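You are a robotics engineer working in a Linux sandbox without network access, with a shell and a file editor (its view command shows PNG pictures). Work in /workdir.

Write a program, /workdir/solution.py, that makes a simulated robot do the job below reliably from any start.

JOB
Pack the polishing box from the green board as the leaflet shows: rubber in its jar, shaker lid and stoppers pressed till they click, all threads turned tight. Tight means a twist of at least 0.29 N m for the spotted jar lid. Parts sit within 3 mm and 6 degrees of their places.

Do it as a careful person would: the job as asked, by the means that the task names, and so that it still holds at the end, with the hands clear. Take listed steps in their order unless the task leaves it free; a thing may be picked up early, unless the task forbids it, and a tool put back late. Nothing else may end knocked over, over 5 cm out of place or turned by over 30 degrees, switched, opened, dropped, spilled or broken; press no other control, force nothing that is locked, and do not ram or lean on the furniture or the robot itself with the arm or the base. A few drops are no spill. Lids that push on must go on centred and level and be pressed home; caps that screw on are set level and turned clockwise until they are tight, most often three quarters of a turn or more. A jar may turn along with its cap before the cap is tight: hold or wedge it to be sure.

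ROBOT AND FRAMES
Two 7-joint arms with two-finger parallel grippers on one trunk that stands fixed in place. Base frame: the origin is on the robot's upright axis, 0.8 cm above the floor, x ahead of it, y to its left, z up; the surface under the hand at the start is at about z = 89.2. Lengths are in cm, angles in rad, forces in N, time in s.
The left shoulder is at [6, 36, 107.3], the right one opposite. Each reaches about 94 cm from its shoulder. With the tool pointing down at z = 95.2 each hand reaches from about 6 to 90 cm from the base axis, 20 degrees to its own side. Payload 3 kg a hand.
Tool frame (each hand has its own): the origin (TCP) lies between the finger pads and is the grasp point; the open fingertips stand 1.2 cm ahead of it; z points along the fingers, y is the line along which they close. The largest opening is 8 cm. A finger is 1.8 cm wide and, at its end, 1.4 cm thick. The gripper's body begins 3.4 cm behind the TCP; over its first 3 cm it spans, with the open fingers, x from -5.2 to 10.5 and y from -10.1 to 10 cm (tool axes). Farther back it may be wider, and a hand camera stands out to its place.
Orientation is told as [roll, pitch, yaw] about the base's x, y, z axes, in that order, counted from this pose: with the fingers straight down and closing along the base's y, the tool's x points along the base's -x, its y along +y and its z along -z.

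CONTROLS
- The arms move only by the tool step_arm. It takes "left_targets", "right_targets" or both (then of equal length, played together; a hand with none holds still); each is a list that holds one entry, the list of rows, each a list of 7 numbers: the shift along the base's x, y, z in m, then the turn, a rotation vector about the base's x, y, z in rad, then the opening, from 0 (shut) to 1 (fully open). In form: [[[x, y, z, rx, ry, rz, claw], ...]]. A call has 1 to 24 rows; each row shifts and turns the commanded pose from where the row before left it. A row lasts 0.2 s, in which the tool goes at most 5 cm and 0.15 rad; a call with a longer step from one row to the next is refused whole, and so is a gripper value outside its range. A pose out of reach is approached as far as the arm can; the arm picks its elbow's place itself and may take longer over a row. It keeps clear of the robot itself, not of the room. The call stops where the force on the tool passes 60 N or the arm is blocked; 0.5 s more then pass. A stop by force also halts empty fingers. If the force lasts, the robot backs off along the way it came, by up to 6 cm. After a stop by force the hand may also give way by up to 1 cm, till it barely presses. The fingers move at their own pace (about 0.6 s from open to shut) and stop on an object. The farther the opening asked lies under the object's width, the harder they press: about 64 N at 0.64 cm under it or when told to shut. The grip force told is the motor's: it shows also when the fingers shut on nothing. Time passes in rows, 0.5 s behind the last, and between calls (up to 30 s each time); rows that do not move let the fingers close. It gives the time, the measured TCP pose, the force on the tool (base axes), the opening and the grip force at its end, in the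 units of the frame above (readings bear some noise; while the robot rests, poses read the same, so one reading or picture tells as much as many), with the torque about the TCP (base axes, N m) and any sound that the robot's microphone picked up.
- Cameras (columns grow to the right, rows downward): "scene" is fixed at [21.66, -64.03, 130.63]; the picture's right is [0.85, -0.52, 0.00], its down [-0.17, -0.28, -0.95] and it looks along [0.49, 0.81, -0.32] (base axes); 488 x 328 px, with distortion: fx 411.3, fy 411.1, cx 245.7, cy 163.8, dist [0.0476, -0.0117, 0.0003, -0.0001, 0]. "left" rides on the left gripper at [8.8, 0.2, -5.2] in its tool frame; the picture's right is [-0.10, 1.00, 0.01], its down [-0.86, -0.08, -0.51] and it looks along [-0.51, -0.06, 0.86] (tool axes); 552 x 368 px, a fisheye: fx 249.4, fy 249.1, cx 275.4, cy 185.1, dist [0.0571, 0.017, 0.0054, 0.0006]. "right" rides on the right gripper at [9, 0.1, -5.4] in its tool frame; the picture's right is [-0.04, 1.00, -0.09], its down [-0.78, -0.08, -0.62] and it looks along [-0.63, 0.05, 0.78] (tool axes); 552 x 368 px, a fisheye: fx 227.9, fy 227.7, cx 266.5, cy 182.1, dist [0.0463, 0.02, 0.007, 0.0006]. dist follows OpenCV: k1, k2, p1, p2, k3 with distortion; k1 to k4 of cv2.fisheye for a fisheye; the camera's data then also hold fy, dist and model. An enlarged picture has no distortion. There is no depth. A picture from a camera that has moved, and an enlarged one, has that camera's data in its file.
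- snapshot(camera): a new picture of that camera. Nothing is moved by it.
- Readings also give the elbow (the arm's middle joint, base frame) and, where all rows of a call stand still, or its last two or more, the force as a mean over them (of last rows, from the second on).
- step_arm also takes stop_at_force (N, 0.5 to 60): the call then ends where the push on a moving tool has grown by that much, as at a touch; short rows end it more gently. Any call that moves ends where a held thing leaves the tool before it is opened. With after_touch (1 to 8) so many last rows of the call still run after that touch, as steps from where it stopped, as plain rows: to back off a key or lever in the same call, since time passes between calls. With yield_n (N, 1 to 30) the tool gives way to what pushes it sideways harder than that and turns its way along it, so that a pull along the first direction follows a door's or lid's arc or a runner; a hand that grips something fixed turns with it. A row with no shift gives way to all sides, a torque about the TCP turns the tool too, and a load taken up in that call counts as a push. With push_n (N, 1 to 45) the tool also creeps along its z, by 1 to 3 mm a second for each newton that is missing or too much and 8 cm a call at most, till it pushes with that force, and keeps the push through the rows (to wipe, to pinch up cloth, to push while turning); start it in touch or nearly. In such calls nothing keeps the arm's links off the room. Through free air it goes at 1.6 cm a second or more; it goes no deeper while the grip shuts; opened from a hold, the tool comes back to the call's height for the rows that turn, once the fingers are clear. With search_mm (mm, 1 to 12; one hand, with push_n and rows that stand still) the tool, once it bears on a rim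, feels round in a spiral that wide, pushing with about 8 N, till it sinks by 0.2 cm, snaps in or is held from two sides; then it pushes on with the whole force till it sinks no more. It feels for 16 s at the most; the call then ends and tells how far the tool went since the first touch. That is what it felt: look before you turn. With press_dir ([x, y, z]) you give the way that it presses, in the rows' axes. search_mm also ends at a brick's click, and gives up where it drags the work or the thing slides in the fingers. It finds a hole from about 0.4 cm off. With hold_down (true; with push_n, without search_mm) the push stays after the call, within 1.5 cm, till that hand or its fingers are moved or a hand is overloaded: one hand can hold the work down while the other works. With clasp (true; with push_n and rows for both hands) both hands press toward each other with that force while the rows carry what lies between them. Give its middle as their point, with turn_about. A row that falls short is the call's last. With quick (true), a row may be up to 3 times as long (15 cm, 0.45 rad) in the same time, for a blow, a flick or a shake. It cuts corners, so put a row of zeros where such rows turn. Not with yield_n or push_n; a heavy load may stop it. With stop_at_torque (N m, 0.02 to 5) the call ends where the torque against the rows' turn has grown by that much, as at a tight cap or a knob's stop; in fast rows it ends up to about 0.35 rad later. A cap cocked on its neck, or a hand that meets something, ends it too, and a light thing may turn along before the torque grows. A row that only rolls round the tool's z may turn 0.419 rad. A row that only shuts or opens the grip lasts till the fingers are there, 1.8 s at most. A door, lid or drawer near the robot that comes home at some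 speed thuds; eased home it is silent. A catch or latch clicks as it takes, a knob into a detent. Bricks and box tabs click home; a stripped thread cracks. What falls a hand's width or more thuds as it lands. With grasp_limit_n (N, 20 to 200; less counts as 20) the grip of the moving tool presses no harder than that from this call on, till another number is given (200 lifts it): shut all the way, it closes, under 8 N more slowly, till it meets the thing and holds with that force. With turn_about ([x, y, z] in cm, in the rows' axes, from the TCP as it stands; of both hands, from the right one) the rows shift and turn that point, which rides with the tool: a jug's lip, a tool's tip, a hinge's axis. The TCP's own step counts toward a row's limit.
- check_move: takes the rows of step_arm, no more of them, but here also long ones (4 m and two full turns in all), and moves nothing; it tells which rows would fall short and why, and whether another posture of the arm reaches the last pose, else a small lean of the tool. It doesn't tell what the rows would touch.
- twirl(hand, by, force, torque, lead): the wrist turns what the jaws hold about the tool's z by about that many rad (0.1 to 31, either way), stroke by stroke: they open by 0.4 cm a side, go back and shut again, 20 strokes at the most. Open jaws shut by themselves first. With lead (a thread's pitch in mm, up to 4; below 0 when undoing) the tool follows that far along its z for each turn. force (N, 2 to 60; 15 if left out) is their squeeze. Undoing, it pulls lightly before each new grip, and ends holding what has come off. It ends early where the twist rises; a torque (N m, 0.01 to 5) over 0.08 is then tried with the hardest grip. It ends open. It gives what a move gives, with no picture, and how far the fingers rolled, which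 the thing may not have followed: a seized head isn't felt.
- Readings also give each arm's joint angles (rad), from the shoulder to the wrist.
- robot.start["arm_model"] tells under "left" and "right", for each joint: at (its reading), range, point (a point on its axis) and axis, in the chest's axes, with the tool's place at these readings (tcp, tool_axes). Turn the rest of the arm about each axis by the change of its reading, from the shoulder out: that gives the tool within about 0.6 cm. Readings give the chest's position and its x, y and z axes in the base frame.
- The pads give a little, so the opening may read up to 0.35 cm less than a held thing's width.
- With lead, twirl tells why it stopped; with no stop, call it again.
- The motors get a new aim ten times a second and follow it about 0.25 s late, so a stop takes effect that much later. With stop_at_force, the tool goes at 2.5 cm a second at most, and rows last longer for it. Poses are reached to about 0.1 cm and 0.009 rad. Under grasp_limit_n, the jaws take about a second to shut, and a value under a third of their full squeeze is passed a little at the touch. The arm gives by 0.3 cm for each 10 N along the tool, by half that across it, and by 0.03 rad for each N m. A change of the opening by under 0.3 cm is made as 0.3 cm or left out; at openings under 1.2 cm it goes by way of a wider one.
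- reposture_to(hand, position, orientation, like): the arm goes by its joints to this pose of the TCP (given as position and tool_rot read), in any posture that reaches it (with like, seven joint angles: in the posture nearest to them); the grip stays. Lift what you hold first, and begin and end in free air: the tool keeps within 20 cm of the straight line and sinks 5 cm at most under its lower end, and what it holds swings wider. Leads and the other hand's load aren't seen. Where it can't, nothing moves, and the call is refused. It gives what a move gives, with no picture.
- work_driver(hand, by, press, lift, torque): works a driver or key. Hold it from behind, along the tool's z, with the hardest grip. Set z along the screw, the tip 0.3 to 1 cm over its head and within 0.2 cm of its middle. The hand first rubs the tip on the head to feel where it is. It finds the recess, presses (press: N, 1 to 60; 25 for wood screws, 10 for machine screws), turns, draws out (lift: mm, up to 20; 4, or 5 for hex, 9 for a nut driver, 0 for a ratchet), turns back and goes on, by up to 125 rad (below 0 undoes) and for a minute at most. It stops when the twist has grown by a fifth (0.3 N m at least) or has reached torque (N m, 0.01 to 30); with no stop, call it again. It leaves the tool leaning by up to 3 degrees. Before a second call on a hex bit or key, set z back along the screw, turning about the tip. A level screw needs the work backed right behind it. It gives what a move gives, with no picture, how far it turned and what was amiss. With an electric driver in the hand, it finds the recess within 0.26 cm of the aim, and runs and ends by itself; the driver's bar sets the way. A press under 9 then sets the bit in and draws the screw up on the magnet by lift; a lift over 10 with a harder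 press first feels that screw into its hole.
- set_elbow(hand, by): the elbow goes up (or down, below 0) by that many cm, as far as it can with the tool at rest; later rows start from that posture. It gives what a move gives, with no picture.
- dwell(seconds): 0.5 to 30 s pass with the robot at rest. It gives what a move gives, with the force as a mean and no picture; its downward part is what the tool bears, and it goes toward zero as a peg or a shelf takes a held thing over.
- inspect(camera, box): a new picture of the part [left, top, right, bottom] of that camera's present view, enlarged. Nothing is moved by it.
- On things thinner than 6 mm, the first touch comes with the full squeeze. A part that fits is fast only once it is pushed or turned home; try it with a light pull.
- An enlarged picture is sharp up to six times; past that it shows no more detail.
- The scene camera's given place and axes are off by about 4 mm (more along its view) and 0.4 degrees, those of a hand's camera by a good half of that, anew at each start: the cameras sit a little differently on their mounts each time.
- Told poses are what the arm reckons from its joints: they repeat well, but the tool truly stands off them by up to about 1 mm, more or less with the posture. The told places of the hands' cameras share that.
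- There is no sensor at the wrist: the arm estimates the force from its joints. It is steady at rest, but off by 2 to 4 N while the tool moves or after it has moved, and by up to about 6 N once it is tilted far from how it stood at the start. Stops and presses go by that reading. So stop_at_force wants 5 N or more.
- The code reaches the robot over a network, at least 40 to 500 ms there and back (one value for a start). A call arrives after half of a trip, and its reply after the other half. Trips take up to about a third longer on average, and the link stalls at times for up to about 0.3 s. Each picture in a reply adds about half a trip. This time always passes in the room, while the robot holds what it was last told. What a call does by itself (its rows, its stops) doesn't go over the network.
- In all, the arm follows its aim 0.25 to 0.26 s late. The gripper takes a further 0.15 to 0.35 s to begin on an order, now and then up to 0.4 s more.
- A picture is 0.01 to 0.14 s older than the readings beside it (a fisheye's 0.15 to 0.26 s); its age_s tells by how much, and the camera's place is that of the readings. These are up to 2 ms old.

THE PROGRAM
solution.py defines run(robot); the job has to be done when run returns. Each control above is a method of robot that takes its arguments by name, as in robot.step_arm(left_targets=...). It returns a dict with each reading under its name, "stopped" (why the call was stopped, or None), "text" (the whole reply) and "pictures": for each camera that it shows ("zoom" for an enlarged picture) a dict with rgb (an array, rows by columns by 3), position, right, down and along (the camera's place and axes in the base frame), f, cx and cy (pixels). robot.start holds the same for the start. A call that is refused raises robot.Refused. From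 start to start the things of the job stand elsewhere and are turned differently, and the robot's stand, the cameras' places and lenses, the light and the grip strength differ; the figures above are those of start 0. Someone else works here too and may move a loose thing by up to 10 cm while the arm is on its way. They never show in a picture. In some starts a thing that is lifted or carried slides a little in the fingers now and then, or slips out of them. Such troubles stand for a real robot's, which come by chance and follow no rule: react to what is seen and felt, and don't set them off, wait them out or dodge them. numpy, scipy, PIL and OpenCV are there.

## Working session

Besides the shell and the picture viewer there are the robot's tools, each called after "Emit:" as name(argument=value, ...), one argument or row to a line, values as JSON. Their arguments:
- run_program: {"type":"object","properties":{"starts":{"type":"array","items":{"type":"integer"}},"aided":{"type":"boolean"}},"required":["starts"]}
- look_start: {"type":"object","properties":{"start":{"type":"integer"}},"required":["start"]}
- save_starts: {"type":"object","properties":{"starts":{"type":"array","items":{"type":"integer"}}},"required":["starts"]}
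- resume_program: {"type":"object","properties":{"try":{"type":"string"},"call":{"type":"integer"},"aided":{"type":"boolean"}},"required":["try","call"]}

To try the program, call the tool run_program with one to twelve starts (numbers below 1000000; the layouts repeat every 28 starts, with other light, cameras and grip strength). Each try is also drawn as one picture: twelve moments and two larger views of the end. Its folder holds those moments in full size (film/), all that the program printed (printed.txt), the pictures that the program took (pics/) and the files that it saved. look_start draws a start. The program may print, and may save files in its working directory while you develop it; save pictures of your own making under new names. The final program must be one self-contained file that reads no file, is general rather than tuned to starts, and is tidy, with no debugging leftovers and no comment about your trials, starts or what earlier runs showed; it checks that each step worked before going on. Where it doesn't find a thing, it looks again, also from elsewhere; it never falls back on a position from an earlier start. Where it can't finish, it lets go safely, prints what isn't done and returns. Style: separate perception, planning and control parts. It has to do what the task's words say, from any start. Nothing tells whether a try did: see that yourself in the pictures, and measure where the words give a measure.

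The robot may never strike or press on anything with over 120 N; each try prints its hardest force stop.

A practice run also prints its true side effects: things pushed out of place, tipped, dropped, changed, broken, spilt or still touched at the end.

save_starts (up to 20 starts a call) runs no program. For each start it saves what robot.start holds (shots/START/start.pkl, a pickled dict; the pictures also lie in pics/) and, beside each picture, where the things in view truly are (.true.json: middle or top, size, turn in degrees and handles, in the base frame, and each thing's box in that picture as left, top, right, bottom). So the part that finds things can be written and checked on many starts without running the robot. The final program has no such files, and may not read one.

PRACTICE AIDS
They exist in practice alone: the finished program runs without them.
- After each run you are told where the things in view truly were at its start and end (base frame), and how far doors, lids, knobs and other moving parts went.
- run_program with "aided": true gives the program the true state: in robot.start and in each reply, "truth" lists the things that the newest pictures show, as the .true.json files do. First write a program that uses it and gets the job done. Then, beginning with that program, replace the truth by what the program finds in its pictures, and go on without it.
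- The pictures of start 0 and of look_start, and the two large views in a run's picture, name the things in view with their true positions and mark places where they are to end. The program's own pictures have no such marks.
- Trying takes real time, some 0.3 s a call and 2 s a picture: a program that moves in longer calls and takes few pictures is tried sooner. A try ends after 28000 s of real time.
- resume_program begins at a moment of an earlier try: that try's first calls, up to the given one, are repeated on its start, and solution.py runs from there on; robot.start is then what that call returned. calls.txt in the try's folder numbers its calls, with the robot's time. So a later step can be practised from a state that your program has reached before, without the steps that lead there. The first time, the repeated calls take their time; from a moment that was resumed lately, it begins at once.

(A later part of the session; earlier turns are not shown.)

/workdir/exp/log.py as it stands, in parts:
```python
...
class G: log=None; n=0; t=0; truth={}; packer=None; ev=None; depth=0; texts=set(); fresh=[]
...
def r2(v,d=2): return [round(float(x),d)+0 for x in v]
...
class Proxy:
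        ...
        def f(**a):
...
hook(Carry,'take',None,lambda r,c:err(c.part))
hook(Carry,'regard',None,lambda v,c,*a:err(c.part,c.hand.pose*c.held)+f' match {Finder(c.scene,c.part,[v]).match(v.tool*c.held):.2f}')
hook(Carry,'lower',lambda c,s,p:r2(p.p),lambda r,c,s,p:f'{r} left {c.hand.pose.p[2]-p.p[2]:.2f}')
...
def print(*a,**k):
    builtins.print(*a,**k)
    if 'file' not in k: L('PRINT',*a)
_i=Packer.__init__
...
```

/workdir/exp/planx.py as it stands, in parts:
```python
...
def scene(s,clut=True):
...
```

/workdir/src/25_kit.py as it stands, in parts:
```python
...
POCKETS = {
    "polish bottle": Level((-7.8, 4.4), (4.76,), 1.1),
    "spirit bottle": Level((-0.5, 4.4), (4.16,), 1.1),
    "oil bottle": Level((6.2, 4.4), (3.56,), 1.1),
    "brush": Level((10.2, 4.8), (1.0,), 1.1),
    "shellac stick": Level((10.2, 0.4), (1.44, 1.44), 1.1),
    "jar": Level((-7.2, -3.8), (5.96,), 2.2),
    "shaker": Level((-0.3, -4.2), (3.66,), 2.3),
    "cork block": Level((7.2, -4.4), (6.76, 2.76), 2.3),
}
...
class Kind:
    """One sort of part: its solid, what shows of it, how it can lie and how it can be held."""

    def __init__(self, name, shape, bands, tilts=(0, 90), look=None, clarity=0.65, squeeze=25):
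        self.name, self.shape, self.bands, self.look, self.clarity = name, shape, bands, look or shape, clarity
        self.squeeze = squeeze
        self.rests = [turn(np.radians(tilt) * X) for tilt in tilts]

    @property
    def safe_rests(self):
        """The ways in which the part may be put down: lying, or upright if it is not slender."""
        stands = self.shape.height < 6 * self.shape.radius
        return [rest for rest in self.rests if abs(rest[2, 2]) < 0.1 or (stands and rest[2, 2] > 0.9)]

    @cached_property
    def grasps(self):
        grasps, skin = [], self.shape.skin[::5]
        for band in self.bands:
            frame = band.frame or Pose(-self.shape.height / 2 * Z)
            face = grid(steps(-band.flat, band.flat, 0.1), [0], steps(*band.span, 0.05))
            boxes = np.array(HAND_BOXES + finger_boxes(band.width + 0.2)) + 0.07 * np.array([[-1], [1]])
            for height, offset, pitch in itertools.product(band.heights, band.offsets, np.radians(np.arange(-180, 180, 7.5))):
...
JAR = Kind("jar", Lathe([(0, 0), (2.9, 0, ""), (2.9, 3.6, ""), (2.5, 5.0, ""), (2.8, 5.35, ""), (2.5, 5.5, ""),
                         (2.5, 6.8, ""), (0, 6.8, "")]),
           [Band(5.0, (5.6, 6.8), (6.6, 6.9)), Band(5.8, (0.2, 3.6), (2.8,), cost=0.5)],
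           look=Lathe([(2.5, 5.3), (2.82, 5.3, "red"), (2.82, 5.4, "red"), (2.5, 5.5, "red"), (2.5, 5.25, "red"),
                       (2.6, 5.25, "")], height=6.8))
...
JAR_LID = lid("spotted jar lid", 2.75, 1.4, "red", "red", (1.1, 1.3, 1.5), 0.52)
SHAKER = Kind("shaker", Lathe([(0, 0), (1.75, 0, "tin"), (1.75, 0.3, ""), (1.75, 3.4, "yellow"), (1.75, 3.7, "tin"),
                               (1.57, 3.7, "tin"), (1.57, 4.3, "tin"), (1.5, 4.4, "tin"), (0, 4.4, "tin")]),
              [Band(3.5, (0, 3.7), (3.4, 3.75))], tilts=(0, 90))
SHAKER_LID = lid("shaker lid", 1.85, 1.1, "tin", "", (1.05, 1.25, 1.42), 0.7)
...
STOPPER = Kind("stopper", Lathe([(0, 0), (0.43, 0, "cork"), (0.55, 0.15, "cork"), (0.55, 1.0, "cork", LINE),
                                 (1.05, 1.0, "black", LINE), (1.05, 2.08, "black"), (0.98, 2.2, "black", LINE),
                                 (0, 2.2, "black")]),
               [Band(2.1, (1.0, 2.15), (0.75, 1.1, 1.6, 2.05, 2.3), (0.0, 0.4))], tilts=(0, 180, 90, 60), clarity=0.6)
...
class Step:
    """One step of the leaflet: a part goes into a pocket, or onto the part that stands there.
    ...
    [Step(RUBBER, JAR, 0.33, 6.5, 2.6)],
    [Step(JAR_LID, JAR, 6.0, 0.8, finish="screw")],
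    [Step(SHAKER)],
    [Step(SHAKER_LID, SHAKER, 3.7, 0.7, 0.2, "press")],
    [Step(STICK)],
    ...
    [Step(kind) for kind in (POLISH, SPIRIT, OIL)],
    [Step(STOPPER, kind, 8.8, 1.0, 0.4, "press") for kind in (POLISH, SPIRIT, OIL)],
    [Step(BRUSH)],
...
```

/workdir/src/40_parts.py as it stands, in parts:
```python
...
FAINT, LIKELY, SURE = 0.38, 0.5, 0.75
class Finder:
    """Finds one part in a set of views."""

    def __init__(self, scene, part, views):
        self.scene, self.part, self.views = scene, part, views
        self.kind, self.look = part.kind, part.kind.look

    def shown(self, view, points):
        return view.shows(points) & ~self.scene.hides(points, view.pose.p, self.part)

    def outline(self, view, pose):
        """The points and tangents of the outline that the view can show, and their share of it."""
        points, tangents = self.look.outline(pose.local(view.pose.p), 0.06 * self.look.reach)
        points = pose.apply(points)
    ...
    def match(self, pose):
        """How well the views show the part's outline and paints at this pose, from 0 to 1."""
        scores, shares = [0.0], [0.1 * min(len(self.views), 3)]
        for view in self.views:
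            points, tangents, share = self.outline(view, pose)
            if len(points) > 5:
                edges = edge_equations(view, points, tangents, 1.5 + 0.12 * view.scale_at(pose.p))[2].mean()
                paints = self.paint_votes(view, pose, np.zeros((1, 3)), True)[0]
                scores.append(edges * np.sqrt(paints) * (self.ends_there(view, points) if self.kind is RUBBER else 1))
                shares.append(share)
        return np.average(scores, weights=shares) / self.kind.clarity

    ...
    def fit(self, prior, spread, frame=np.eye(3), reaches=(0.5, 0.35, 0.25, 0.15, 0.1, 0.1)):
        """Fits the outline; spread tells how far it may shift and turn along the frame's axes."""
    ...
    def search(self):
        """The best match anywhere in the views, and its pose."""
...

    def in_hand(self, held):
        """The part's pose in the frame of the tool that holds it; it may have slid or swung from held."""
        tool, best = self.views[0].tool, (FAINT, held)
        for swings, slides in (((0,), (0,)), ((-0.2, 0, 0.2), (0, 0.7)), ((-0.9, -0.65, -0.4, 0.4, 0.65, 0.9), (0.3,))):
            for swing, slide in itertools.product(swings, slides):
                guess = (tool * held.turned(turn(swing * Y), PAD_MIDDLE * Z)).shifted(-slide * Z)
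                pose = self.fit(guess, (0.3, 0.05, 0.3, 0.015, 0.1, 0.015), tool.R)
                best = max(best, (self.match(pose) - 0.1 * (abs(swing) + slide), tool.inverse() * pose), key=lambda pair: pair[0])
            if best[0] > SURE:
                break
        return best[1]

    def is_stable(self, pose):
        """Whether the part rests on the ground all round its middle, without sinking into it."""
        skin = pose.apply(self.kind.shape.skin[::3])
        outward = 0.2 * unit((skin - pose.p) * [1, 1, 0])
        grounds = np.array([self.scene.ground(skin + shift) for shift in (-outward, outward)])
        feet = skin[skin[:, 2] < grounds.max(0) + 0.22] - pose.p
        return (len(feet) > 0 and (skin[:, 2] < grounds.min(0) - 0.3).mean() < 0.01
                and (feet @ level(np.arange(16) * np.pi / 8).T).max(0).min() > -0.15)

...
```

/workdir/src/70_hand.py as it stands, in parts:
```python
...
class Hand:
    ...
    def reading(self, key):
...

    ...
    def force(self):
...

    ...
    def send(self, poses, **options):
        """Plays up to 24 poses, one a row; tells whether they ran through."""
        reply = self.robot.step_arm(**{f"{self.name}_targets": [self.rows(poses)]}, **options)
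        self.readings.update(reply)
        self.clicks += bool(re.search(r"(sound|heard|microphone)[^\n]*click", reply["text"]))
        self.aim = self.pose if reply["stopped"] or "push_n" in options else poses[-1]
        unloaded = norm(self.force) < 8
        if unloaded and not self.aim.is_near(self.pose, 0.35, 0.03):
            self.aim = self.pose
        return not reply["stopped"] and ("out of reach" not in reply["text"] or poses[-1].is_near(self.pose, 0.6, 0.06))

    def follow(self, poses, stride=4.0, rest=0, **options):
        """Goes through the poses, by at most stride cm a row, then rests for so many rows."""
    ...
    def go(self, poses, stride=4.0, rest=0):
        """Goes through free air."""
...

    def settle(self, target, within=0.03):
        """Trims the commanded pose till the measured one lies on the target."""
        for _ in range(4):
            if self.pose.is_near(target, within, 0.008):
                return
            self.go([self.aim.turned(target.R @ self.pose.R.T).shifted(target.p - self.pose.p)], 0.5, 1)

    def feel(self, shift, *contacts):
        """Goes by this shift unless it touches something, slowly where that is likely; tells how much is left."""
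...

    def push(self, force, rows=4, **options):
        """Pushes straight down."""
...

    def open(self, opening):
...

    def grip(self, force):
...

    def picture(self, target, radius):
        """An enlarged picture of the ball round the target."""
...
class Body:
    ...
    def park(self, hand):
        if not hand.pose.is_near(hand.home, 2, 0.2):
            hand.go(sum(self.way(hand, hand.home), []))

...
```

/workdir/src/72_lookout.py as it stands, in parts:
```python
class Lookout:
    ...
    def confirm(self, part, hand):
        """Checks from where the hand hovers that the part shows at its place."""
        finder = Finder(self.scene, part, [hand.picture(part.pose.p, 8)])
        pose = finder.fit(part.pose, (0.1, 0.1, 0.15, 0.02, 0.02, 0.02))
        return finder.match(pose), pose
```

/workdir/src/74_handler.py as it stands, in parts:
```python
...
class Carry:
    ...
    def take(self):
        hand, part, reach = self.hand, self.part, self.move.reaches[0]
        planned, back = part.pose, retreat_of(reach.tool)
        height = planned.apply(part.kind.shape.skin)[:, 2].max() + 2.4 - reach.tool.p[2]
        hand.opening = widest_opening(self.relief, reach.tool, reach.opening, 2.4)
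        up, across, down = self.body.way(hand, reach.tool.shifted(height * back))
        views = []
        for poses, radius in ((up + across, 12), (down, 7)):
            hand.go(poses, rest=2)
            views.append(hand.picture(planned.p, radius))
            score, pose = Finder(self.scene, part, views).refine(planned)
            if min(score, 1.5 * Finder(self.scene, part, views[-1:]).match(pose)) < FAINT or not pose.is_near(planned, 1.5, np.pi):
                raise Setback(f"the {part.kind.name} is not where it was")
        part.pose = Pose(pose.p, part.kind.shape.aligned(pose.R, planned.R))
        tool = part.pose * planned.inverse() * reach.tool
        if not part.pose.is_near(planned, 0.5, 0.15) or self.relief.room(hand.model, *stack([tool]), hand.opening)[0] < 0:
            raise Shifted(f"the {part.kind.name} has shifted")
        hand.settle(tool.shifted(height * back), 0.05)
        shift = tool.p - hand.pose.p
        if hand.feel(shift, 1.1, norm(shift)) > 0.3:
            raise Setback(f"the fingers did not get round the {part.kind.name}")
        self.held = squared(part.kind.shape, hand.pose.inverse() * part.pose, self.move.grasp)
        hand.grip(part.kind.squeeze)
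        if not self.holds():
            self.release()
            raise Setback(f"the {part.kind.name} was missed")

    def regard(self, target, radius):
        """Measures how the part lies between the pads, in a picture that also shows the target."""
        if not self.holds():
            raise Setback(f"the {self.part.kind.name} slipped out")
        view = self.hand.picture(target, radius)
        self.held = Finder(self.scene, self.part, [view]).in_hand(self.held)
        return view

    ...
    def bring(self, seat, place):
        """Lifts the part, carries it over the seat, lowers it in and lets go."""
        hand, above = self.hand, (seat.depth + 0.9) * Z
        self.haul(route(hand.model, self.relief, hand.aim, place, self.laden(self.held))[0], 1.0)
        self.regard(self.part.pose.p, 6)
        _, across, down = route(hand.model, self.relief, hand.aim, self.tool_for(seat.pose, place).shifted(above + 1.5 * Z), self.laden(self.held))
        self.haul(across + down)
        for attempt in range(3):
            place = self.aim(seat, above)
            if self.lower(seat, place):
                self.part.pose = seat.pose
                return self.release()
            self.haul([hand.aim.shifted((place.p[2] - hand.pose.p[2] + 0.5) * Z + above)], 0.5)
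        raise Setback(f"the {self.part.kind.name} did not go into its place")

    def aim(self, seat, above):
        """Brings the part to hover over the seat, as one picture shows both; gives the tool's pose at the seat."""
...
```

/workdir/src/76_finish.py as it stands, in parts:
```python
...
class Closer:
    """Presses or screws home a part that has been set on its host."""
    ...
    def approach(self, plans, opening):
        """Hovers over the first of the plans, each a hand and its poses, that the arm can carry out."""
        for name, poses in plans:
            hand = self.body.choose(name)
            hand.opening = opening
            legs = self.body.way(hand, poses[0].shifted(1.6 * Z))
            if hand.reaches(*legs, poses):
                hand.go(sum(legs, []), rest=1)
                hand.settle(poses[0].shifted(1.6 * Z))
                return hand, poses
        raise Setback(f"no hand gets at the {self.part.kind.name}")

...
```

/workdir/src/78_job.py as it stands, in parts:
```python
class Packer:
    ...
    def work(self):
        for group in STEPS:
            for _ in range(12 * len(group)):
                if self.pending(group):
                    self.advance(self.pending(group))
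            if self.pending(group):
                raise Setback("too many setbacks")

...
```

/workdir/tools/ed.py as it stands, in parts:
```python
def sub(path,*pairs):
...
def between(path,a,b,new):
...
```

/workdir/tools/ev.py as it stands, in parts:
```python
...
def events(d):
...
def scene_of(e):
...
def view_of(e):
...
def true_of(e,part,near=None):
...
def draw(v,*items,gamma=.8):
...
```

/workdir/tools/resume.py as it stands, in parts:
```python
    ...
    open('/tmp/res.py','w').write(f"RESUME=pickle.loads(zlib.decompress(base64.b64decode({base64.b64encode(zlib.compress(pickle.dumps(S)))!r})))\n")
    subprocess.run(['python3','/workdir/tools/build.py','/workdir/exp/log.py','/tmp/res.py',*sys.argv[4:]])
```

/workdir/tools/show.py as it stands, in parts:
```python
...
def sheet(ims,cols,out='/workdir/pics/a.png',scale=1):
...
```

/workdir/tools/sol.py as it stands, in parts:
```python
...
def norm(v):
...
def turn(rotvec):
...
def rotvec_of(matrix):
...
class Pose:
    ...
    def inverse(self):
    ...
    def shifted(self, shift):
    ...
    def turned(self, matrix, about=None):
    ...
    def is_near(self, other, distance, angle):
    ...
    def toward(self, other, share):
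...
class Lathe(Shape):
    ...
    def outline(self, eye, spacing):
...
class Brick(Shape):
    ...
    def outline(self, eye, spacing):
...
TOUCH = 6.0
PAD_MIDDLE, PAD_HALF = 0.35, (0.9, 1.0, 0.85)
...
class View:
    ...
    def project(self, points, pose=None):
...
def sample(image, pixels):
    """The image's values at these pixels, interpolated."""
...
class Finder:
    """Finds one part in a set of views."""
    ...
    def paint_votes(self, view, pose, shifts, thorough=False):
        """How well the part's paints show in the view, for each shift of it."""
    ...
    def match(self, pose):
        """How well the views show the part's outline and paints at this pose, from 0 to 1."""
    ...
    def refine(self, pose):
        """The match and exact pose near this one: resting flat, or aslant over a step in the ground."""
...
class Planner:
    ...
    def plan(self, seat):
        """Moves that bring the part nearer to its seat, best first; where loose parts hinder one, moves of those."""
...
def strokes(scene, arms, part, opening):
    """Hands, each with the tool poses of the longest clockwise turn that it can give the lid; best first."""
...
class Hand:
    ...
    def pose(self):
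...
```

View /workdir/pics/a.png

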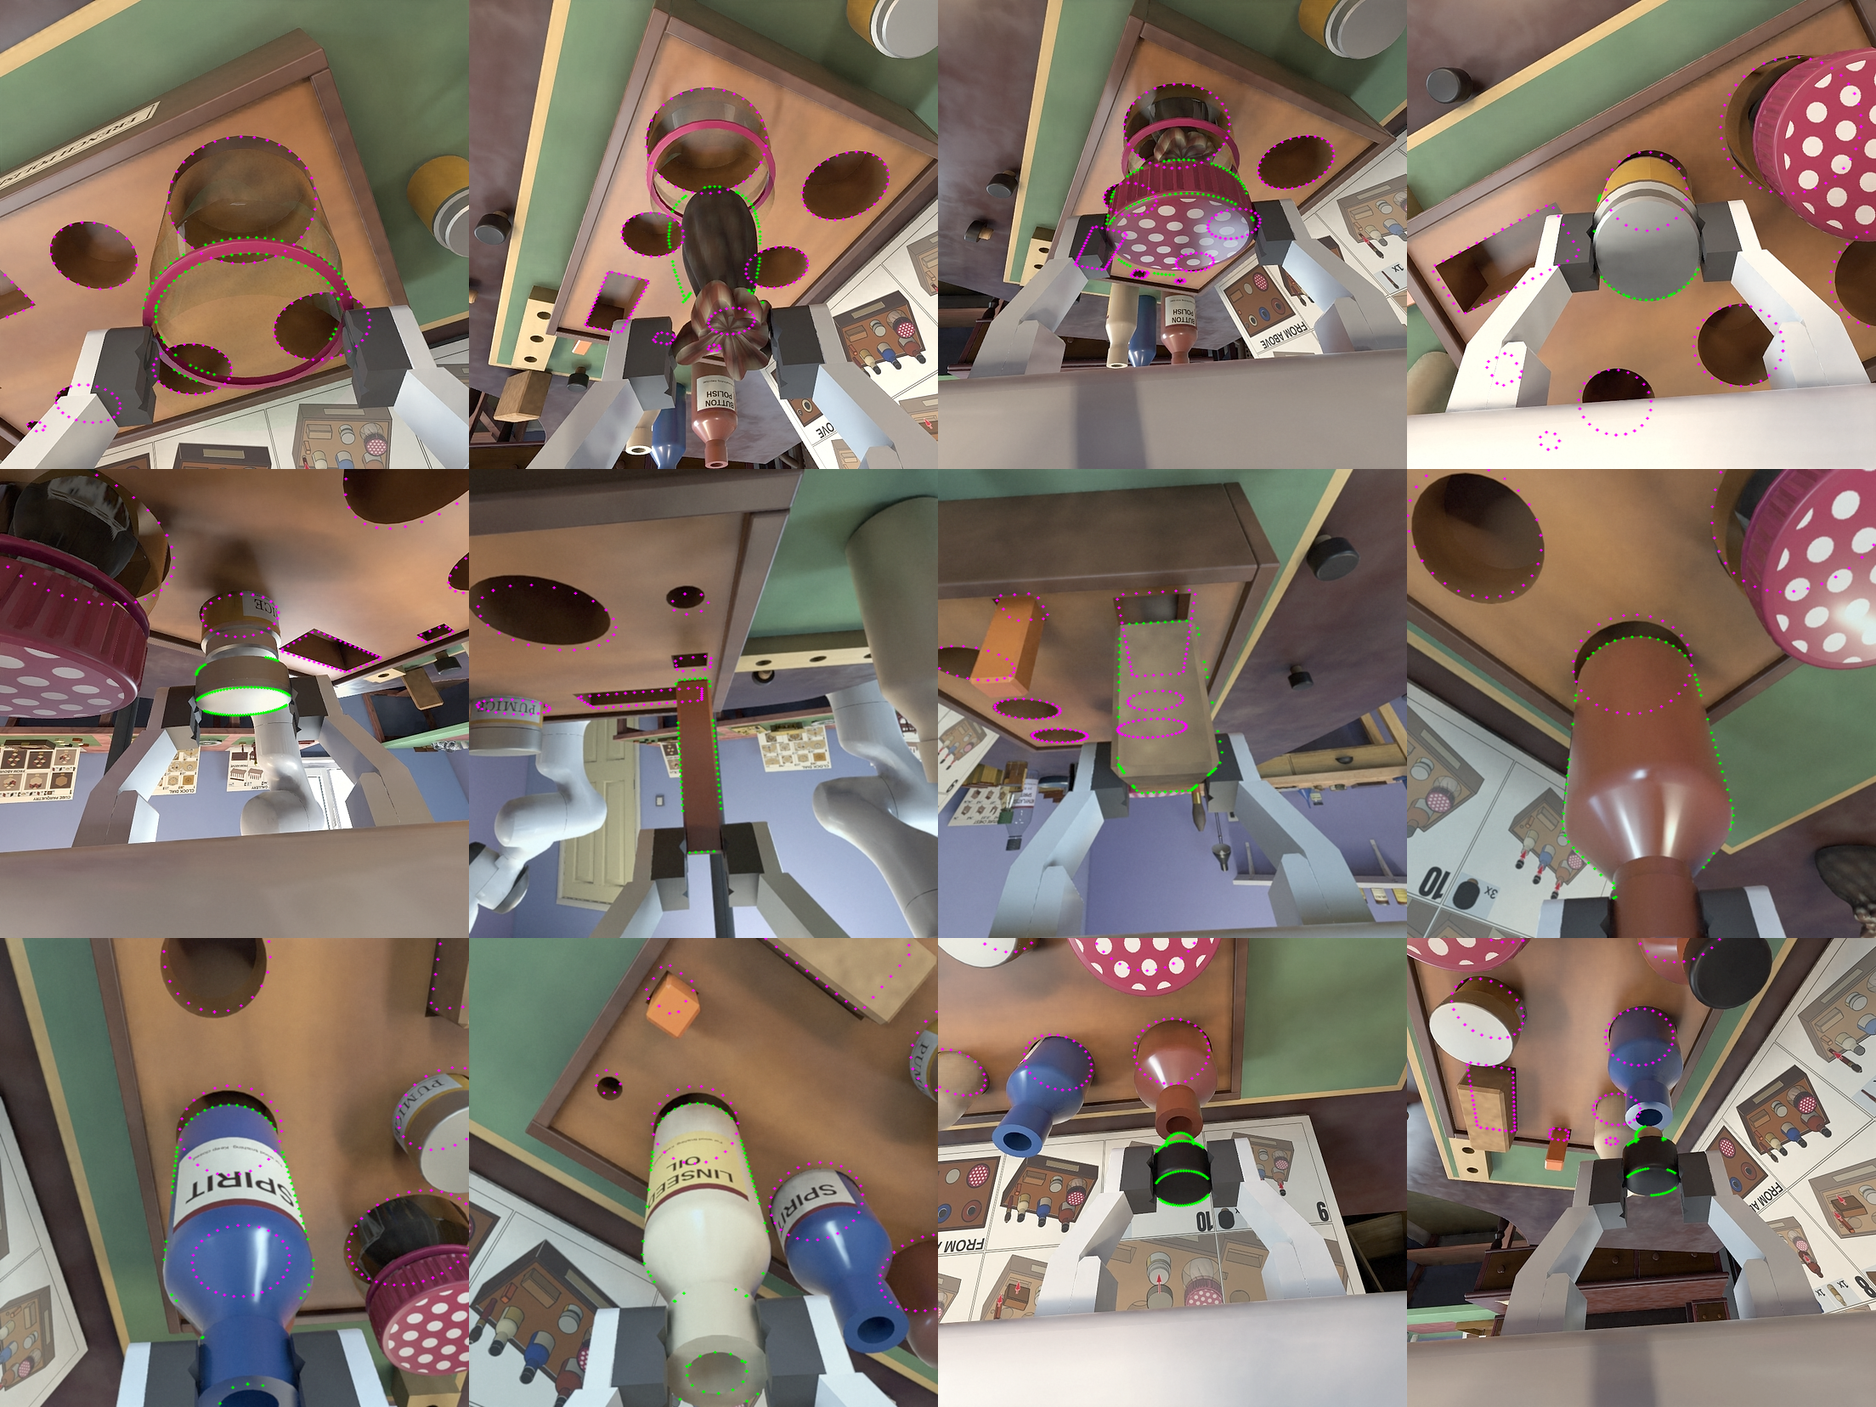

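```bash
cd /workdir && python3 tools/lg.py 017_start2 570 576; grep -m1 -n "! take the shellac" runs/017_start1/log.txt; cat > /tmp/a.py <<'EOF'
from ev import *
E=events('017_start1'); ims=[]
for e in E:
    if e['kind']=='view' and 'take' in e['stack'] and e['part']==5 and len(ims)<4:
        s=scene_of(e); v=view_of(e); p=s.parts[e['part']]; f=Finder(s,p,[v]); sc,pose=f.refine(p.pose); print(e['n'],sc,f.match(p.pose),f.paint_votes(v,pose,np.zeros((1,3)),True),f.outline(v,pose)[2],pose.p-true_of(e,p)['centre'], cv2.cvtColor(sample(v.rgb,v.project(pose.p[None]))[None].astype(np.float32),cv2.COLOR_RGB2HSV))
        ims.append(draw(v,(f.outline(v,pose)[0],(0,255,0))))
sheet(ims,4,scale=.7)
EOF
./py /tmp/a.py
```

```text
570 r4 [69.36,-22.03,101.67] [0,-0.14,2.09] F [1,-1,0] w 1.99   polish bottle@[69.4,-22,96.9] y177 t0
< regard polish bottle: [69.33,-21.99,96.87] tilt 0 err [-0.07,0.01,0.07] tt 0 match 0.67
572 r17 [69.29,-18.19,106.68] [0,-0.12,1.91] F [1,0,1] w 0.43  the held thing left the tool
! run the right arm stopped on its way
PRINT the right arm stopped on its way; looking again
> locate polish bottle: [69.3,-18.24,101.88] tilt 1 err [0.8,2.56,6.38] tt 0
574 r11 [64.8,-10.65,112.81] [0,0.5,2.09] F [2,-1,0] w 0
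1110:   ! take the shellac stick is not where it was
884 0.3547417588712632 0.04244958621629006 [0.16] 1.0 [ 0.05 -0.05  0.05] [[[  5.     0.24 254.  ]]]
900 0.27592072625878805 0.3204695900098106 [0.09] 0.9418604651162791 [0.02 0.04 0.06] [[[358.64   0.18 247.  ]]]
916 0.2889804320893902 0.2895889047167265 [0.1] 0.8953488372093024 [0.05 0.05 0.05] [[[352.73   0.13 254.  ]]]
932 0.3059752224760934 0.2955306042874666 [0.1] 0.8837209302325582 [ 0.03 -0.01  0.05] [[[351.43   0.11 253.  ]]]
```

View /workdir/pics/a.png

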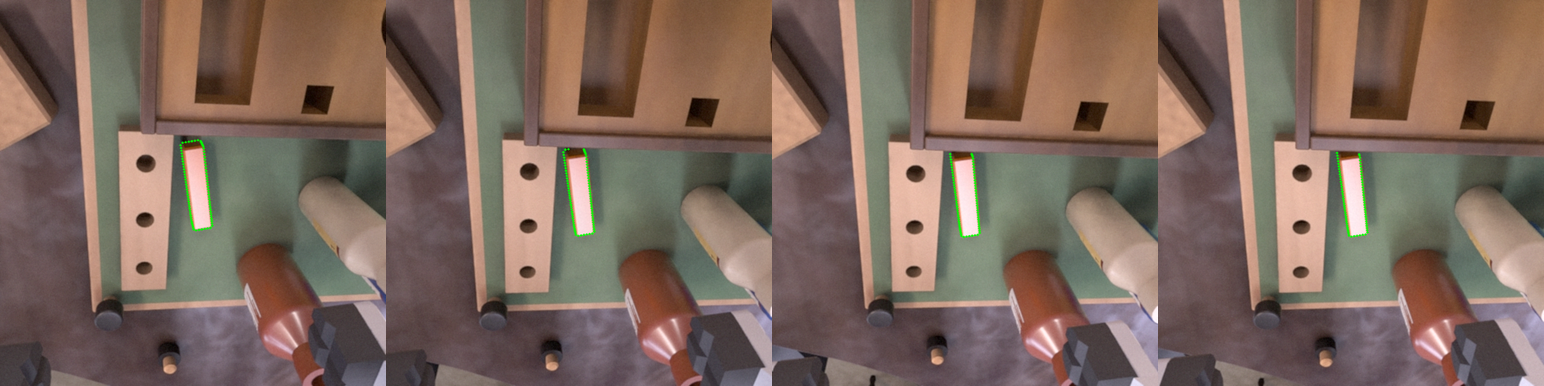

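```bash
cd /workdir && ./py - <<'EOF'
from ed import *
sub('src/25_kit.py','(4.76,), 1.1)','(4.76,), 1.2)','(4.16,), 1.1)','(4.16,), 1.2)','(3.56,), 1.1)','(3.56,), 1.2)','(1.0,), 1.1)','(1.0,), 1.25)','(1.44, 1.44), 1.1)','(1.44, 1.44), 1.6)','(3.66,), 2.3)','(3.66,), 2.6)','(6.76, 2.76), 2.3)','(6.76, 2.76), 2.4)',
 'Step(JAR_LID, JAR, 6.0, 0.8,','Step(JAR_LID, JAR, 6.08, 0.72,','Step(SHAKER_LID, SHAKER, 3.7, 0.7, 0.2,','Step(SHAKER_LID, SHAKER, 3.85, 0.55, 0.15,','Step(STOPPER, kind, 8.8, 1.0, 0.4,','Step(STOPPER, kind, 9.0, 0.8, 0.25,')
sub('src/70_hand.py','''re.search(r"(sound|heard|microphone)[^\\n]*click", reply["text"])''','''re.search(r"heard:.*(click|snap)", reply["text"])''',
'''    def settle(self, target, within=0.03):
        """Trims the commanded pose till the measured one lies on the target."""
        for _ in range(4):
            if self.pose.is_near(target, within, 0.008):
                return
            self.go([self.aim.turned(target.R @ self.pose.R.T).shifted(target.p - self.pose.p)], 0.5, 1)
''','''    def settle(self, target, within=0.05):
        """Trims the commanded pose till the measured one lies on the target; its height matters less."""
        for gain in (1.0, 0.8, 0.6, 0.6):
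            if self.pose.is_near(target, 0.2, 0.013) and norm((target.p - self.pose.p)[:2]) < within:
                return
            trimmed = self.aim.turned(target.R @ self.pose.R.T).shifted(target.p - self.pose.p)
            self.go([self.aim.toward(trimmed, gain)], 0.5, 1)
''')
sub('src/40_parts.py','''    """Finds one part in a set of views."""

    def __init__(self, scene, part, views):
        self.scene, self.part, self.views = scene, part, views
''','''    """Finds one part in a set of views. Where it is expected, glare or shade may hide its paints."""

    def __init__(self, scene, part, views, expected=False):
        self.scene, self.part, self.views, self.expected = scene, part, views, expected
''','''                paints = self.paint_votes(view, pose, np.zeros((1, 3)), True)[0]
''','''                paints = self.paint_votes(view, pose, np.zeros((1, 3)), True)[0]
                paints = 0.4 + 0.6 * paints if self.expected else paints
''')
between('src/40_parts.py','    def in_hand','    def is_stable','''    def in_hand(self, held):
        """The part's pose in the frame of the tool that holds it; it may have slid or swung from held."""
        tool = self.views[0].tool
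        best = max(self.match(tool * held), FAINT - 0.1), tool * held
        for swings, slides, give in (((0,), (0,), 0.004), ((0,), (0.4, 0.8), 0.004), ((-0.2, 0, 0.2), (0, 0.6), 0.1),
                                     ((-0.9, -0.65, -0.4, 0.4, 0.65, 0.9), (0.3,), 0.1)):
            for swing, slide in itertools.product(swings, slides):
                guess = (tool * held.turned(turn(swing * Y), PAD_MIDDLE * Z)).shifted(-slide * Z)
                pose = self.fit(guess, (0.15, 0.05, 0.15, 0.004, give, 0.004), tool.R)
                doubt = 0.1 * (abs(swing) + slide) + give
                best = max(best, (self.match(pose) - doubt, pose), key=lambda pair: pair[0])
            if best[0] > 0.9:
                break
        return tool.inverse() * best[1]

''')
sub('src/74_handler.py','Finder(self.scene, part, views).refine','Finder(self.scene, part, views, True).refine','Finder(self.scene, part, views[-1:]).match','Finder(self.scene, part, views[-1:], True).match','Finder(self.scene, self.part, [view]).in_hand','Finder(self.scene, self.part, [view], True).in_hand',
 'hand.settle(tool.shifted(height * back), 0.05)','hand.settle(tool.shifted(height * back), 0.08)',
 '''                self.part.pose = seat.pose
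''','''                self.part.pose = place * self.held
''')
sub('src/72_lookout.py','[hand.picture(part.pose.p, 8)])','[hand.picture(part.pose.p, 8)], True)')
sub('src/76_finish.py','''        for name, poses in plans:
''','''        for name, poses in sorted(plans, key=lambda plan: self.body.hands[plan[0]].is_parked):
''','hand.settle(poses[0].shifted(1.6 * Z))','hand.settle(poses[0].shifted(1.6 * Z), 0.08)')
sub('src/70_hand.py','''        if not hand.pose.is_near(hand.home, 2, 0.2):''','''        if not hand.is_parked:''','''    @property
    def cloud(self):''','''    @property
    def is_parked(self):
        return self.pose.is_near(self.home, 2, 0.2)

    @property
    def cloud(self):''')
sub('src/78_job.py','range(12 * len(group))','range(7 * len(group))')
sub('exp/log.py','Finder(c.scene,c.part,[v]).match','Finder(c.scene,c.part,[v],True).match',"    builtins.print(*a,**k)\n","    if 'file' in k or re.match('Stopped|Not done|The box|.*Error',a[0],re.S): builtins.print(*[x[:60] if 'Not done' in x else x for x in a],**k)\n")
EOF
cat > exp/screwx.py <<'EOF'
def _screwx(self):
    opening=7.1; out=open('screw.txt','w',buffering=1)
    rel=lambda:int(G.truth['spotted jar lid']['yaw']-G.truth['jar']['yaw'])
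    r0=[None]
    def grab():
        hand,poses=self.approach(strokes(self.scene,self.body.arms,self.part,opening),opening)
        hand.feel(poses[0].p-hand.pose.p,1.6); hand.grip(200)
        if r0[0] is None: r0[0]=rel(); print('grip',hand.reading('grip_force'),hand.name,file=out)
        return hand
    def drop(hand): hand.push(TOUCH); hand.open(opening); hand.follow([hand.aim.shifted(2*Z)],.7); print(file=out)
    def tw(hand,a,f,n=4,**k):
        ok=hand.send([hand.aim.turned(turn(-s*a*Z)) for s in np.r_[0,0,np.arange(1,n+1)/n]],push_n=f,press_dir=[0,0,-1],**k); return ok
    def st(hand,t): print(f"{t}:{(r0[0]-rel()+20)%360-20}d {hand.reading('moment')[2]:.2f}/{norm(hand.force[:2]):.0f}",end='  ',file=out)
    way=self.scene.box.R[:,0]
    def wedge(hand,F,f=45):
        for _ in range(7):
            miss=(F*way+hand.force)*[1,1,0]
            if norm(miss)<3: break
            hand.send([hand.aim.shifted(.014*miss)]*2,push_n=f,press_dir=[0,0,-1])
    hand=grab()
    for i in range(5): tw(hand,.95,20,6); st(hand,'20')
    drop(hand); hand=grab()
    for f in (20,20,28,36,45): tw(hand,.4,f); st(hand,f)
    for F in (8,16,24): wedge(hand,F); tw(hand,.3,45); st(hand,f'w{F}'); tw(hand,.3,45); st(hand,'')
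    drop(hand)
    for F in (0,22):
        hand=grab(); hand.push(45)
        for T in (.2,.3,.4,.5,.6,.7):
            wedge(hand,F); tw(hand,-.012,45,1); m=hand.reading('moment')[2]; a=hand.pose
            ok=tw(hand,.6,45,12,stop_at_torque=T); st(hand,f'w{F} {m:.2f}+{T}'+('' if ok else f' STOP{norm(rotvec_of(a.R@hand.pose.R.T)):.2f}'))
        drop(hand)
    print('box',G.truth['fitted polishing box']['centre'],r2(self.scene.box.p),file=out)
    return True
Closer.screw=_screwx
EOF
./py tools/build.py exp/log.py exp/screwx.py
```

```text
(no output)
```

Emit:
run_program(
  starts=[0,1,3,4,5,6],
  aided=true,
)

```text
start 0: the program ran to its end; ended at 206 s after 96 calls; force stops 0; side effects: none; picture: runs/018_start0/film.png
truly, at the start (base frame, cm): stone polish bottle middle [74.8, -4.9, 95.3], turned 53.0 degrees; stone spirit bottle middle [70.4, -23.6, 91.2], turned 167.0 degrees; stone oil bottle middle [67.9, -2.6, 95.3], turned -139.0 degrees; small rubber jar middle [68.9, 51.0, 92.6], turned -79.0 degrees; small polishing rubber middle [77.0, 48.2, 92.0], turned -172.0 degrees; pumice shaker middle [69.9, 34.2, 92.6], turned -74.0 degrees; short polish brush middle [65.4, 44.1, 96.6], turned 174.0 degrees; shellac stick middle [58.8, -3.2, 91.1], turned 131.0 degrees; small cork block middle [50.7, -15.3, 90.5], turned 18.0 degrees; cork stopper middle [57.9, -8.5, 91.5], turned -40.0 degrees; cork stopper middle [51.1, 2.3, 90.3], turned 140.0 degrees; cork stopper middle [48.5, -5.9, 90.2], turned 2.0 degrees; spotted jar lid middle [74.4, 40.7, 91.1], turned 110.0 degrees; shaker lid middle [90.7, 38.5, 89.8], turned 155.0 degrees; fitted polishing box middle [68.5, 14.6, 92.9], turned -104.0 degrees; baize work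 board middle [68.7, 14.6, 91.1], turned -104.0 degrees
truly, at the end (base frame, cm): stone polish bottle middle [74.8, -4.9, 95.3], turned 53.0 degrees; stone spirit bottle middle [70.4, -23.6, 91.2], turned 167.0 degrees; stone oil bottle middle [67.9, -2.6, 95.3], turned -139.0 degrees; small rubber jar middle [66.5, 22.5, 96.0], turned -122.0 degrees; small polishing rubber middle [66.4, 22.6, 95.8], turned 177.0 degrees; pumice shaker middle [69.9, 34.2, 92.6], turned -74.0 degrees; short polish brush middle [65.4, 44.1, 96.6], turned 174.0 degrees; shellac stick middle [58.8, -3.2, 91.1], turned 121.0 degrees; small cork block middle [50.7, -15.3, 90.5], turned 18.0 degrees; cork stopper middle [57.9, -8.5, 91.5], turned -40.0 degrees; cork stopper middle [51.1, 2.3, 90.3], turned 140.0 degrees; cork stopper middle [48.5, -5.9, 90.2], turned 2.0 degrees; spotted jar lid middle [74.4, 40.7, 91.1], turned 110.0 degrees; shaker lid middle [90.7, 38.5, 89.8], turned 155.0 degrees
Stopped: no way was found to fetch the spotted jar lid.
Not done: spotted jar lid, shaker, shaker lid, shellac stick

start 1: the program ran to its end; ended at 2270 s after 781 calls; force stops 0; side effects: none; picture: runs/018_start1/film.png
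truly, at the start (base frame, cm): stone polish bottle middle [54.2, -23.7, 95.1], turned -66.0 degrees; stone spirit bottle middle [62.1, -23.9, 95.1], turned -31.0 degrees; stone oil bottle middle [59.6, -19.3, 95.1], turned -46.0 degrees; small rubber jar middle [76.5, 12.2, 93.6], turned -164.0 degrees; small polishing rubber middle [72.3, 33.1, 91.8], turned -25.0 degrees; pumice shaker middle [66.9, 16.4, 92.4], turned 35.0 degrees; short polish brush middle [65.6, 26.1, 96.5], turned -139.0 degrees; shellac stick middle [51.5, -14.6, 90.9], turned 103.0 degrees; small cork block middle [43.1, -3.9, 90.3], turned 96.0 degrees; cork stopper middle [42.0, -21.6, 91.3], turned 85.0 degrees; cork stopper middle [43.7, -30.1, 90.1], turned 109.0 degrees; cork stopper middle [57.3, -34.7, 90.1], turned 176.0 degrees; spotted jar lid middle [80.9, 24.8, 90.5], turned -180.0 degrees; shaker lid middle [88.0, 17.6, 89.6], turned 28.0 degrees; fitted polishing box middle [63.4, -0.8, 92.7], turned -114.0 degrees; baize work board middle [63.6, -0.8, 90.9], turned -114.0 degrees
truly, at the end (base frame, cm): stone polish bottle middle [54.1, -24.0, 95.1], turned -66.0 degrees; stone spirit bottle middle [62.0, -24.3, 95.1], turned -31.0 degrees; stone oil bottle middle [59.5, -19.6, 95.1], turned -45.0 degrees; small rubber jar middle [62.3, 6.3, 95.8], turned 147.0 degrees; small polishing rubber middle [62.4, 6.4, 95.6], turned -32.0 degrees; pumice shaker middle [32.7, -23.3, 91.3], turned -25.0 degrees; short polish brush middle [65.5, 25.8, 96.5], turned -139.0 degrees; shellac stick middle [51.4, -14.9, 90.9], turned 70.0 degrees; small cork block middle [43.1, -3.9, 90.3], turned 96.0 degrees; cork stopper middle [41.9, -21.9, 91.3], turned 85.0 degrees; cork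 stopper middle [43.7, -30.1, 90.1], turned 109.0 degrees; cork stopper middle [57.3, -34.7, 90.1], turned 176.0 degrees; spotted jar lid middle [62.3, 6.3, 98.9], turned -26.0 degrees; shaker lid middle [88.0, 17.6, 89.6], turned 28.0 degrees
Stopped: too many setbacks.
Not done: shaker, shaker lid, shellac stick, cork block, pol

start 3: the program ran to its end; ended at 202 s after 105 calls; force stops 0; side effects: none; picture: runs/018_start3/film.png
truly, at the start (base frame, cm): stone polish bottle middle [66.4, -21.8, 96.8], turned -93.0 degrees; stone spirit bottle middle [65.8, -41.1, 92.7], turned -19.0 degrees; stone oil bottle middle [42.1, -17.8, 92.4], turned 69.0 degrees; small rubber jar middle [72.6, 16.2, 95.3], turned 136.0 degrees; small polishing rubber middle [76.8, 29.3, 93.5], turned 159.0 degrees; pumice shaker middle [63.2, 14.2, 94.1], turned -28.0 degrees; short polish brush middle [66.8, 23.9, 98.2], turned -63.0 degrees; shellac stick middle [59.6, -21.5, 92.6], turned 12.0 degrees; small cork block middle [60.6, -26.5, 94.1], turned 172.0 degrees; cork stopper middle [52.5, -22.9, 93.4], turned 143.0 degrees; cork stopper middle [53.7, -19.1, 93.4], turned -114.0 degrees; cork stopper middle [52.2, -28.4, 93.0], turned 47.0 degrees; spotted jar lid middle [88.7, 21.2, 92.1], turned 44.0 degrees; shaker lid middle [69.2, 31.1, 91.3], turned 178.0 degrees; checked polishing rubber middle [86.1, 32.4, 93.0]; fitted polishing box middle [67.8, -3.1, 94.4], turned -107.0 degrees
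truly, at the end (base frame, cm): stone polish bottle middle [66.4, -21.8, 96.8], turned -93.0 degrees; stone spirit bottle middle [65.8, -41.1, 92.7], turned -19.0 degrees; stone oil bottle middle [42.1, -17.8, 92.4], turned 69.0 degrees; small rubber jar middle [66.2, 4.9, 97.5], turned 118.0 degrees; small polishing rubber middle [49.2, 0.6, 92.4], turned -138.0 degrees; pumice shaker middle [63.2, 14.2, 94.1], turned -28.0 degrees; short polish brush middle [66.8, 23.9, 98.2], turned -63.0 degrees; shellac stick middle [59.6, -21.5, 92.6], turned 50.0 degrees; small cork block middle [60.6, -26.5, 94.1], turned 172.0 degrees; cork stopper middle [52.5, -22.9, 93.4], turned 143.0 degrees; cork stopper middle [53.7, -19.1, 93.4], turned -114.0 degrees; cork stopper middle [52.2, -28.4, 93.0], turned 47.0 degrees; spotted jar lid middle [88.7, 21.2, 92.1], turned 44.0 degrees; shaker lid middle [69.2, 31.1, 91.3], turned 178.0 degrees; fitted polishing box middle [67.8, -3.1, 94.4], turned -107.0 degrees; baize work board middle [68.0, -3.1, 92.6], turned -107.0 degrees
.py", line 2139, in advance
    return print(setback)
  File

start 4: the program ran to its end; ended at 741 s after 390 calls; force stops 0; side effects: the hand isn't clear of pb oil; picture: runs/018_start4/film.png
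truly, at the start (base frame, cm): stone polish bottle middle [81.9, -32.6, 95.6], turned 116.0 degrees; stone spirit bottle middle [98.2, -39.8, 91.4], turned 60.0 degrees; stone oil bottle middle [76.1, -29.0, 95.6], turned -77.0 degrees; small rubber jar middle [65.4, 24.7, 92.9], turned 169.0 degrees; small polishing rubber middle [80.5, 28.2, 91.1], turned -15.0 degrees; pumice shaker middle [62.2, 5.0, 92.9], turned -126.0 degrees; short polish brush middle [56.0, 15.8, 96.9], turned 59.0 degrees; shellac stick middle [70.9, -27.0, 91.3], turned 100.0 degrees; small cork block middle [76.7, -40.1, 92.5], turned -90.0 degrees; cork stopper middle [54.7, -27.5, 90.6], turned 21.0 degrees; cork stopper middle [66.4, -44.1, 90.5], turned 0.0 degrees; cork stopper middle [57.9, -26.6, 90.5], turned -47.0 degrees; spotted jar lid middle [67.4, 13.9, 91.4], turned 148.0 degrees; shaker lid middle [77.2, 16.1, 91.2], turned -60.0 degrees; checked polishing rubber middle [70.9, 30.3, 91.7]; polish dish middle [64.7, 40.6, 91.2], turned -68.0 degrees
truly, at the end (base frame, cm): stone polish bottle middle [82.1, -33.0, 95.6], turned 116.0 degrees; stone spirit bottle middle [98.2, -39.8, 91.4], turned 60.0 degrees; stone oil bottle middle [76.3, -29.4, 95.6], turned -77.0 degrees; small rubber jar middle [66.6, -3.9, 96.3], turned -48.0 degrees; small polishing rubber middle [66.7, -3.9, 96.0], turned -134.0 degrees; pumice shaker middle [67.5, -10.6, 95.5], turned 126.0 degrees; short polish brush middle [56.2, 15.4, 96.9], turned 59.0 degrees; shellac stick middle [71.1, -27.4, 91.3], turned 71.0 degrees; small cork block middle [76.9, -40.5, 92.4], turned -90.0 degrees; cork stopper middle [54.7, -27.5, 90.6], turned 21.0 degrees; cork stopper middle [66.4, -44.1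, 90.5], turned 0.0 degrees; cork stopper middle [57.9, -26.6, 90.5], turned -47.0 degrees; spotted jar lid middle [66.6, -3.9, 99.3], turned 95.0 degrees; shaker lid middle [67.5, -10.6, 97.5], turned -99.0 degrees; fitted polishing box middle [71.8, -10.1, 93.2], turned -79.0 degrees; baize work board middle [71.9, -9.9, 91.4], turned -79.0 degrees
.py", line 2139, in advance
    return print(setback)
  File

start 5: the program ran to its end; ended at 2122 s after 813 calls; force stops 0; side effects: none; picture: runs/018_start5/film.png
truly, at the start (base frame, cm): stone polish bottle middle [63.6, -30.0, 95.7], turned -67.0 degrees; stone spirit bottle middle [62.3, -36.2, 95.7], turned 169.0 degrees; stone oil bottle middle [56.6, -30.1, 95.7], turned 167.0 degrees; small rubber jar middle [59.6, 18.5, 94.2], turned 153.0 degrees; small polishing rubber middle [65.4, 10.4, 93.6], turned 124.0 degrees; pumice shaker middle [50.9, 10.2, 93.0], turned -78.0 degrees; short polish brush middle [53.8, 17.2, 97.1], turned -72.0 degrees; shellac stick middle [49.6, -26.2, 91.5], turned 137.0 degrees; small cork block middle [53.2, -37.8, 93.0], turned 167.0 degrees; cork stopper middle [45.7, -23.0, 92.3], turned 178.0 degrees; cork stopper middle [40.3, -33.6, 91.9], turned 130.0 degrees; cork stopper middle [40.4, -23.0, 90.7], turned 163.0 degrees; spotted jar lid middle [78.3, 16.1, 90.9], turned -168.0 degrees; shaker lid middle [72.1, 10.1, 91.4], turned -148.0 degrees; fitted polishing box middle [57.4, -9.5, 93.3], turned -101.0 degrees; baize work board middle [57.6, -9.6, 91.5], turned -101.0 degrees
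truly, at the end (base frame, cm): stone polish bottle middle [63.4, -3.5, 96.9], turned -32.0 degrees; stone spirit bottle middle [62.0, -10.7, 96.9], turned -172.0 degrees; stone oil bottle middle [60.6, -17.3, 96.9], turned -175.0 degrees; small rubber jar middle [55.3, -2.4, 96.4], turned 135.0 degrees; small polishing rubber middle [55.1, -2.4, 96.2], turned 119.0 degrees; pumice shaker middle [53.5, -9.2, 95.6], turned -71.0 degrees; short polish brush middle [53.8, 16.7, 97.1], turned -72.0 degrees; shellac stick middle [56.4, -19.5, 98.4], turned -11.0 degrees; small cork block middle [51.7, -16.4, 95.4], turned 78.0 degrees; cork stopper middle [53.9, -17.1, 96.5], turned -173.0 degrees; cork stopper middle [63.4, -3.5, 101.9], turned -103.0 degrees; cork stopper middle [55.2, -15.5, 96.4], turned -9.0 degrees; spotted jar lid middle [55.3, -2.4, 99.5], turned 144.0 degrees; shaker lid middle [52.0, -6.0, 96.2], turned 168.0 degrees; checked polishing rubber middle [72.1, 27.5, 91.9]; polish dish middle [63.6, 40.5, 91.2], turned -35.0 degrees
.py", line 2139, in advance
    return print(setback)
  File

start 6: the program ran to its end; ended at 725 s after 418 calls; force stops 0; side effects: none; picture: runs/018_start6/film.png
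truly, at the start (base frame, cm): stone polish bottle middle [81.8, -8.7, 96.5], turned 169.0 degrees; stone spirit bottle middle [75.7, -16.7, 96.5], turned -85.0 degrees; stone oil bottle middle [75.1, -10.2, 96.5], turned -111.0 degrees; small rubber jar middle [88.5, 23.1, 95.0], turned -93.0 degrees; small polishing rubber middle [76.2, 25.3, 94.3], turned -169.0 degrees; pumice shaker middle [70.5, 30.8, 93.8], turned -128.0 degrees; short polish brush middle [71.6, 36.0, 97.9], turned 3.0 degrees; shellac stick middle [66.7, -7.4, 92.2], turned 143.0 degrees; small cork block middle [70.6, -18.9, 93.8], turned 150.0 degrees; cork stopper middle [56.0, -13.7, 91.5], turned 111.0 degrees; cork stopper middle [59.2, 4.1, 91.5], turned -172.0 degrees; cork stopper middle [60.4, -18.9, 91.5], turned -121.0 degrees; spotted jar lid middle [83.1, 34.3, 92.3], turned -145.0 degrees; shaker lid middle [83.7, 46.9, 90.9], turned -127.0 degrees; fitted polishing box middle [75.1, 9.3, 94.1], turned -102.0 degrees; baize work board middle [75.3, 9.2, 92.3], turned -102.0 degrees
truly, at the end (base frame, cm): stone polish bottle middle [81.8, -9.1, 96.5], turned 169.0 degrees; stone spirit bottle middle [75.8, -17.1, 96.5], turned -85.0 degrees; stone oil bottle middle [75.1, -10.6, 96.5], turned -111.0 degrees; small rubber jar middle [73.0, 16.4, 97.2], turned 98.0 degrees; small polishing rubber middle [73.0, 16.6, 96.9], turned 26.0 degrees; pumice shaker middle [71.1, 9.8, 96.4], turned -130.0 degrees; short polish brush middle [71.6, 35.6, 97.9], turned 3.0 degrees; shellac stick middle [66.7, -7.8, 92.2], turned 98.0 degrees; small cork block middle [70.6, -19.3, 93.8], turned 150.0 degrees; cork stopper middle [56.0, -13.7, 91.5], turned 111.0 degrees; cork stopper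 middle [59.2, 4.1, 91.5], turned -172.0 degrees; cork stopper middle [60.4, -18.9, 91.5], turned -121.0 degrees; spotted jar lid middle [73.0, 16.4, 100.2], turned 172.0 degrees; shaker lid middle [71.1, 9.8, 98.4], turned -39.0 degrees
Stopped: too many setbacks.
Not done: shellac stick, cork block, polish bottle, spirit b
```

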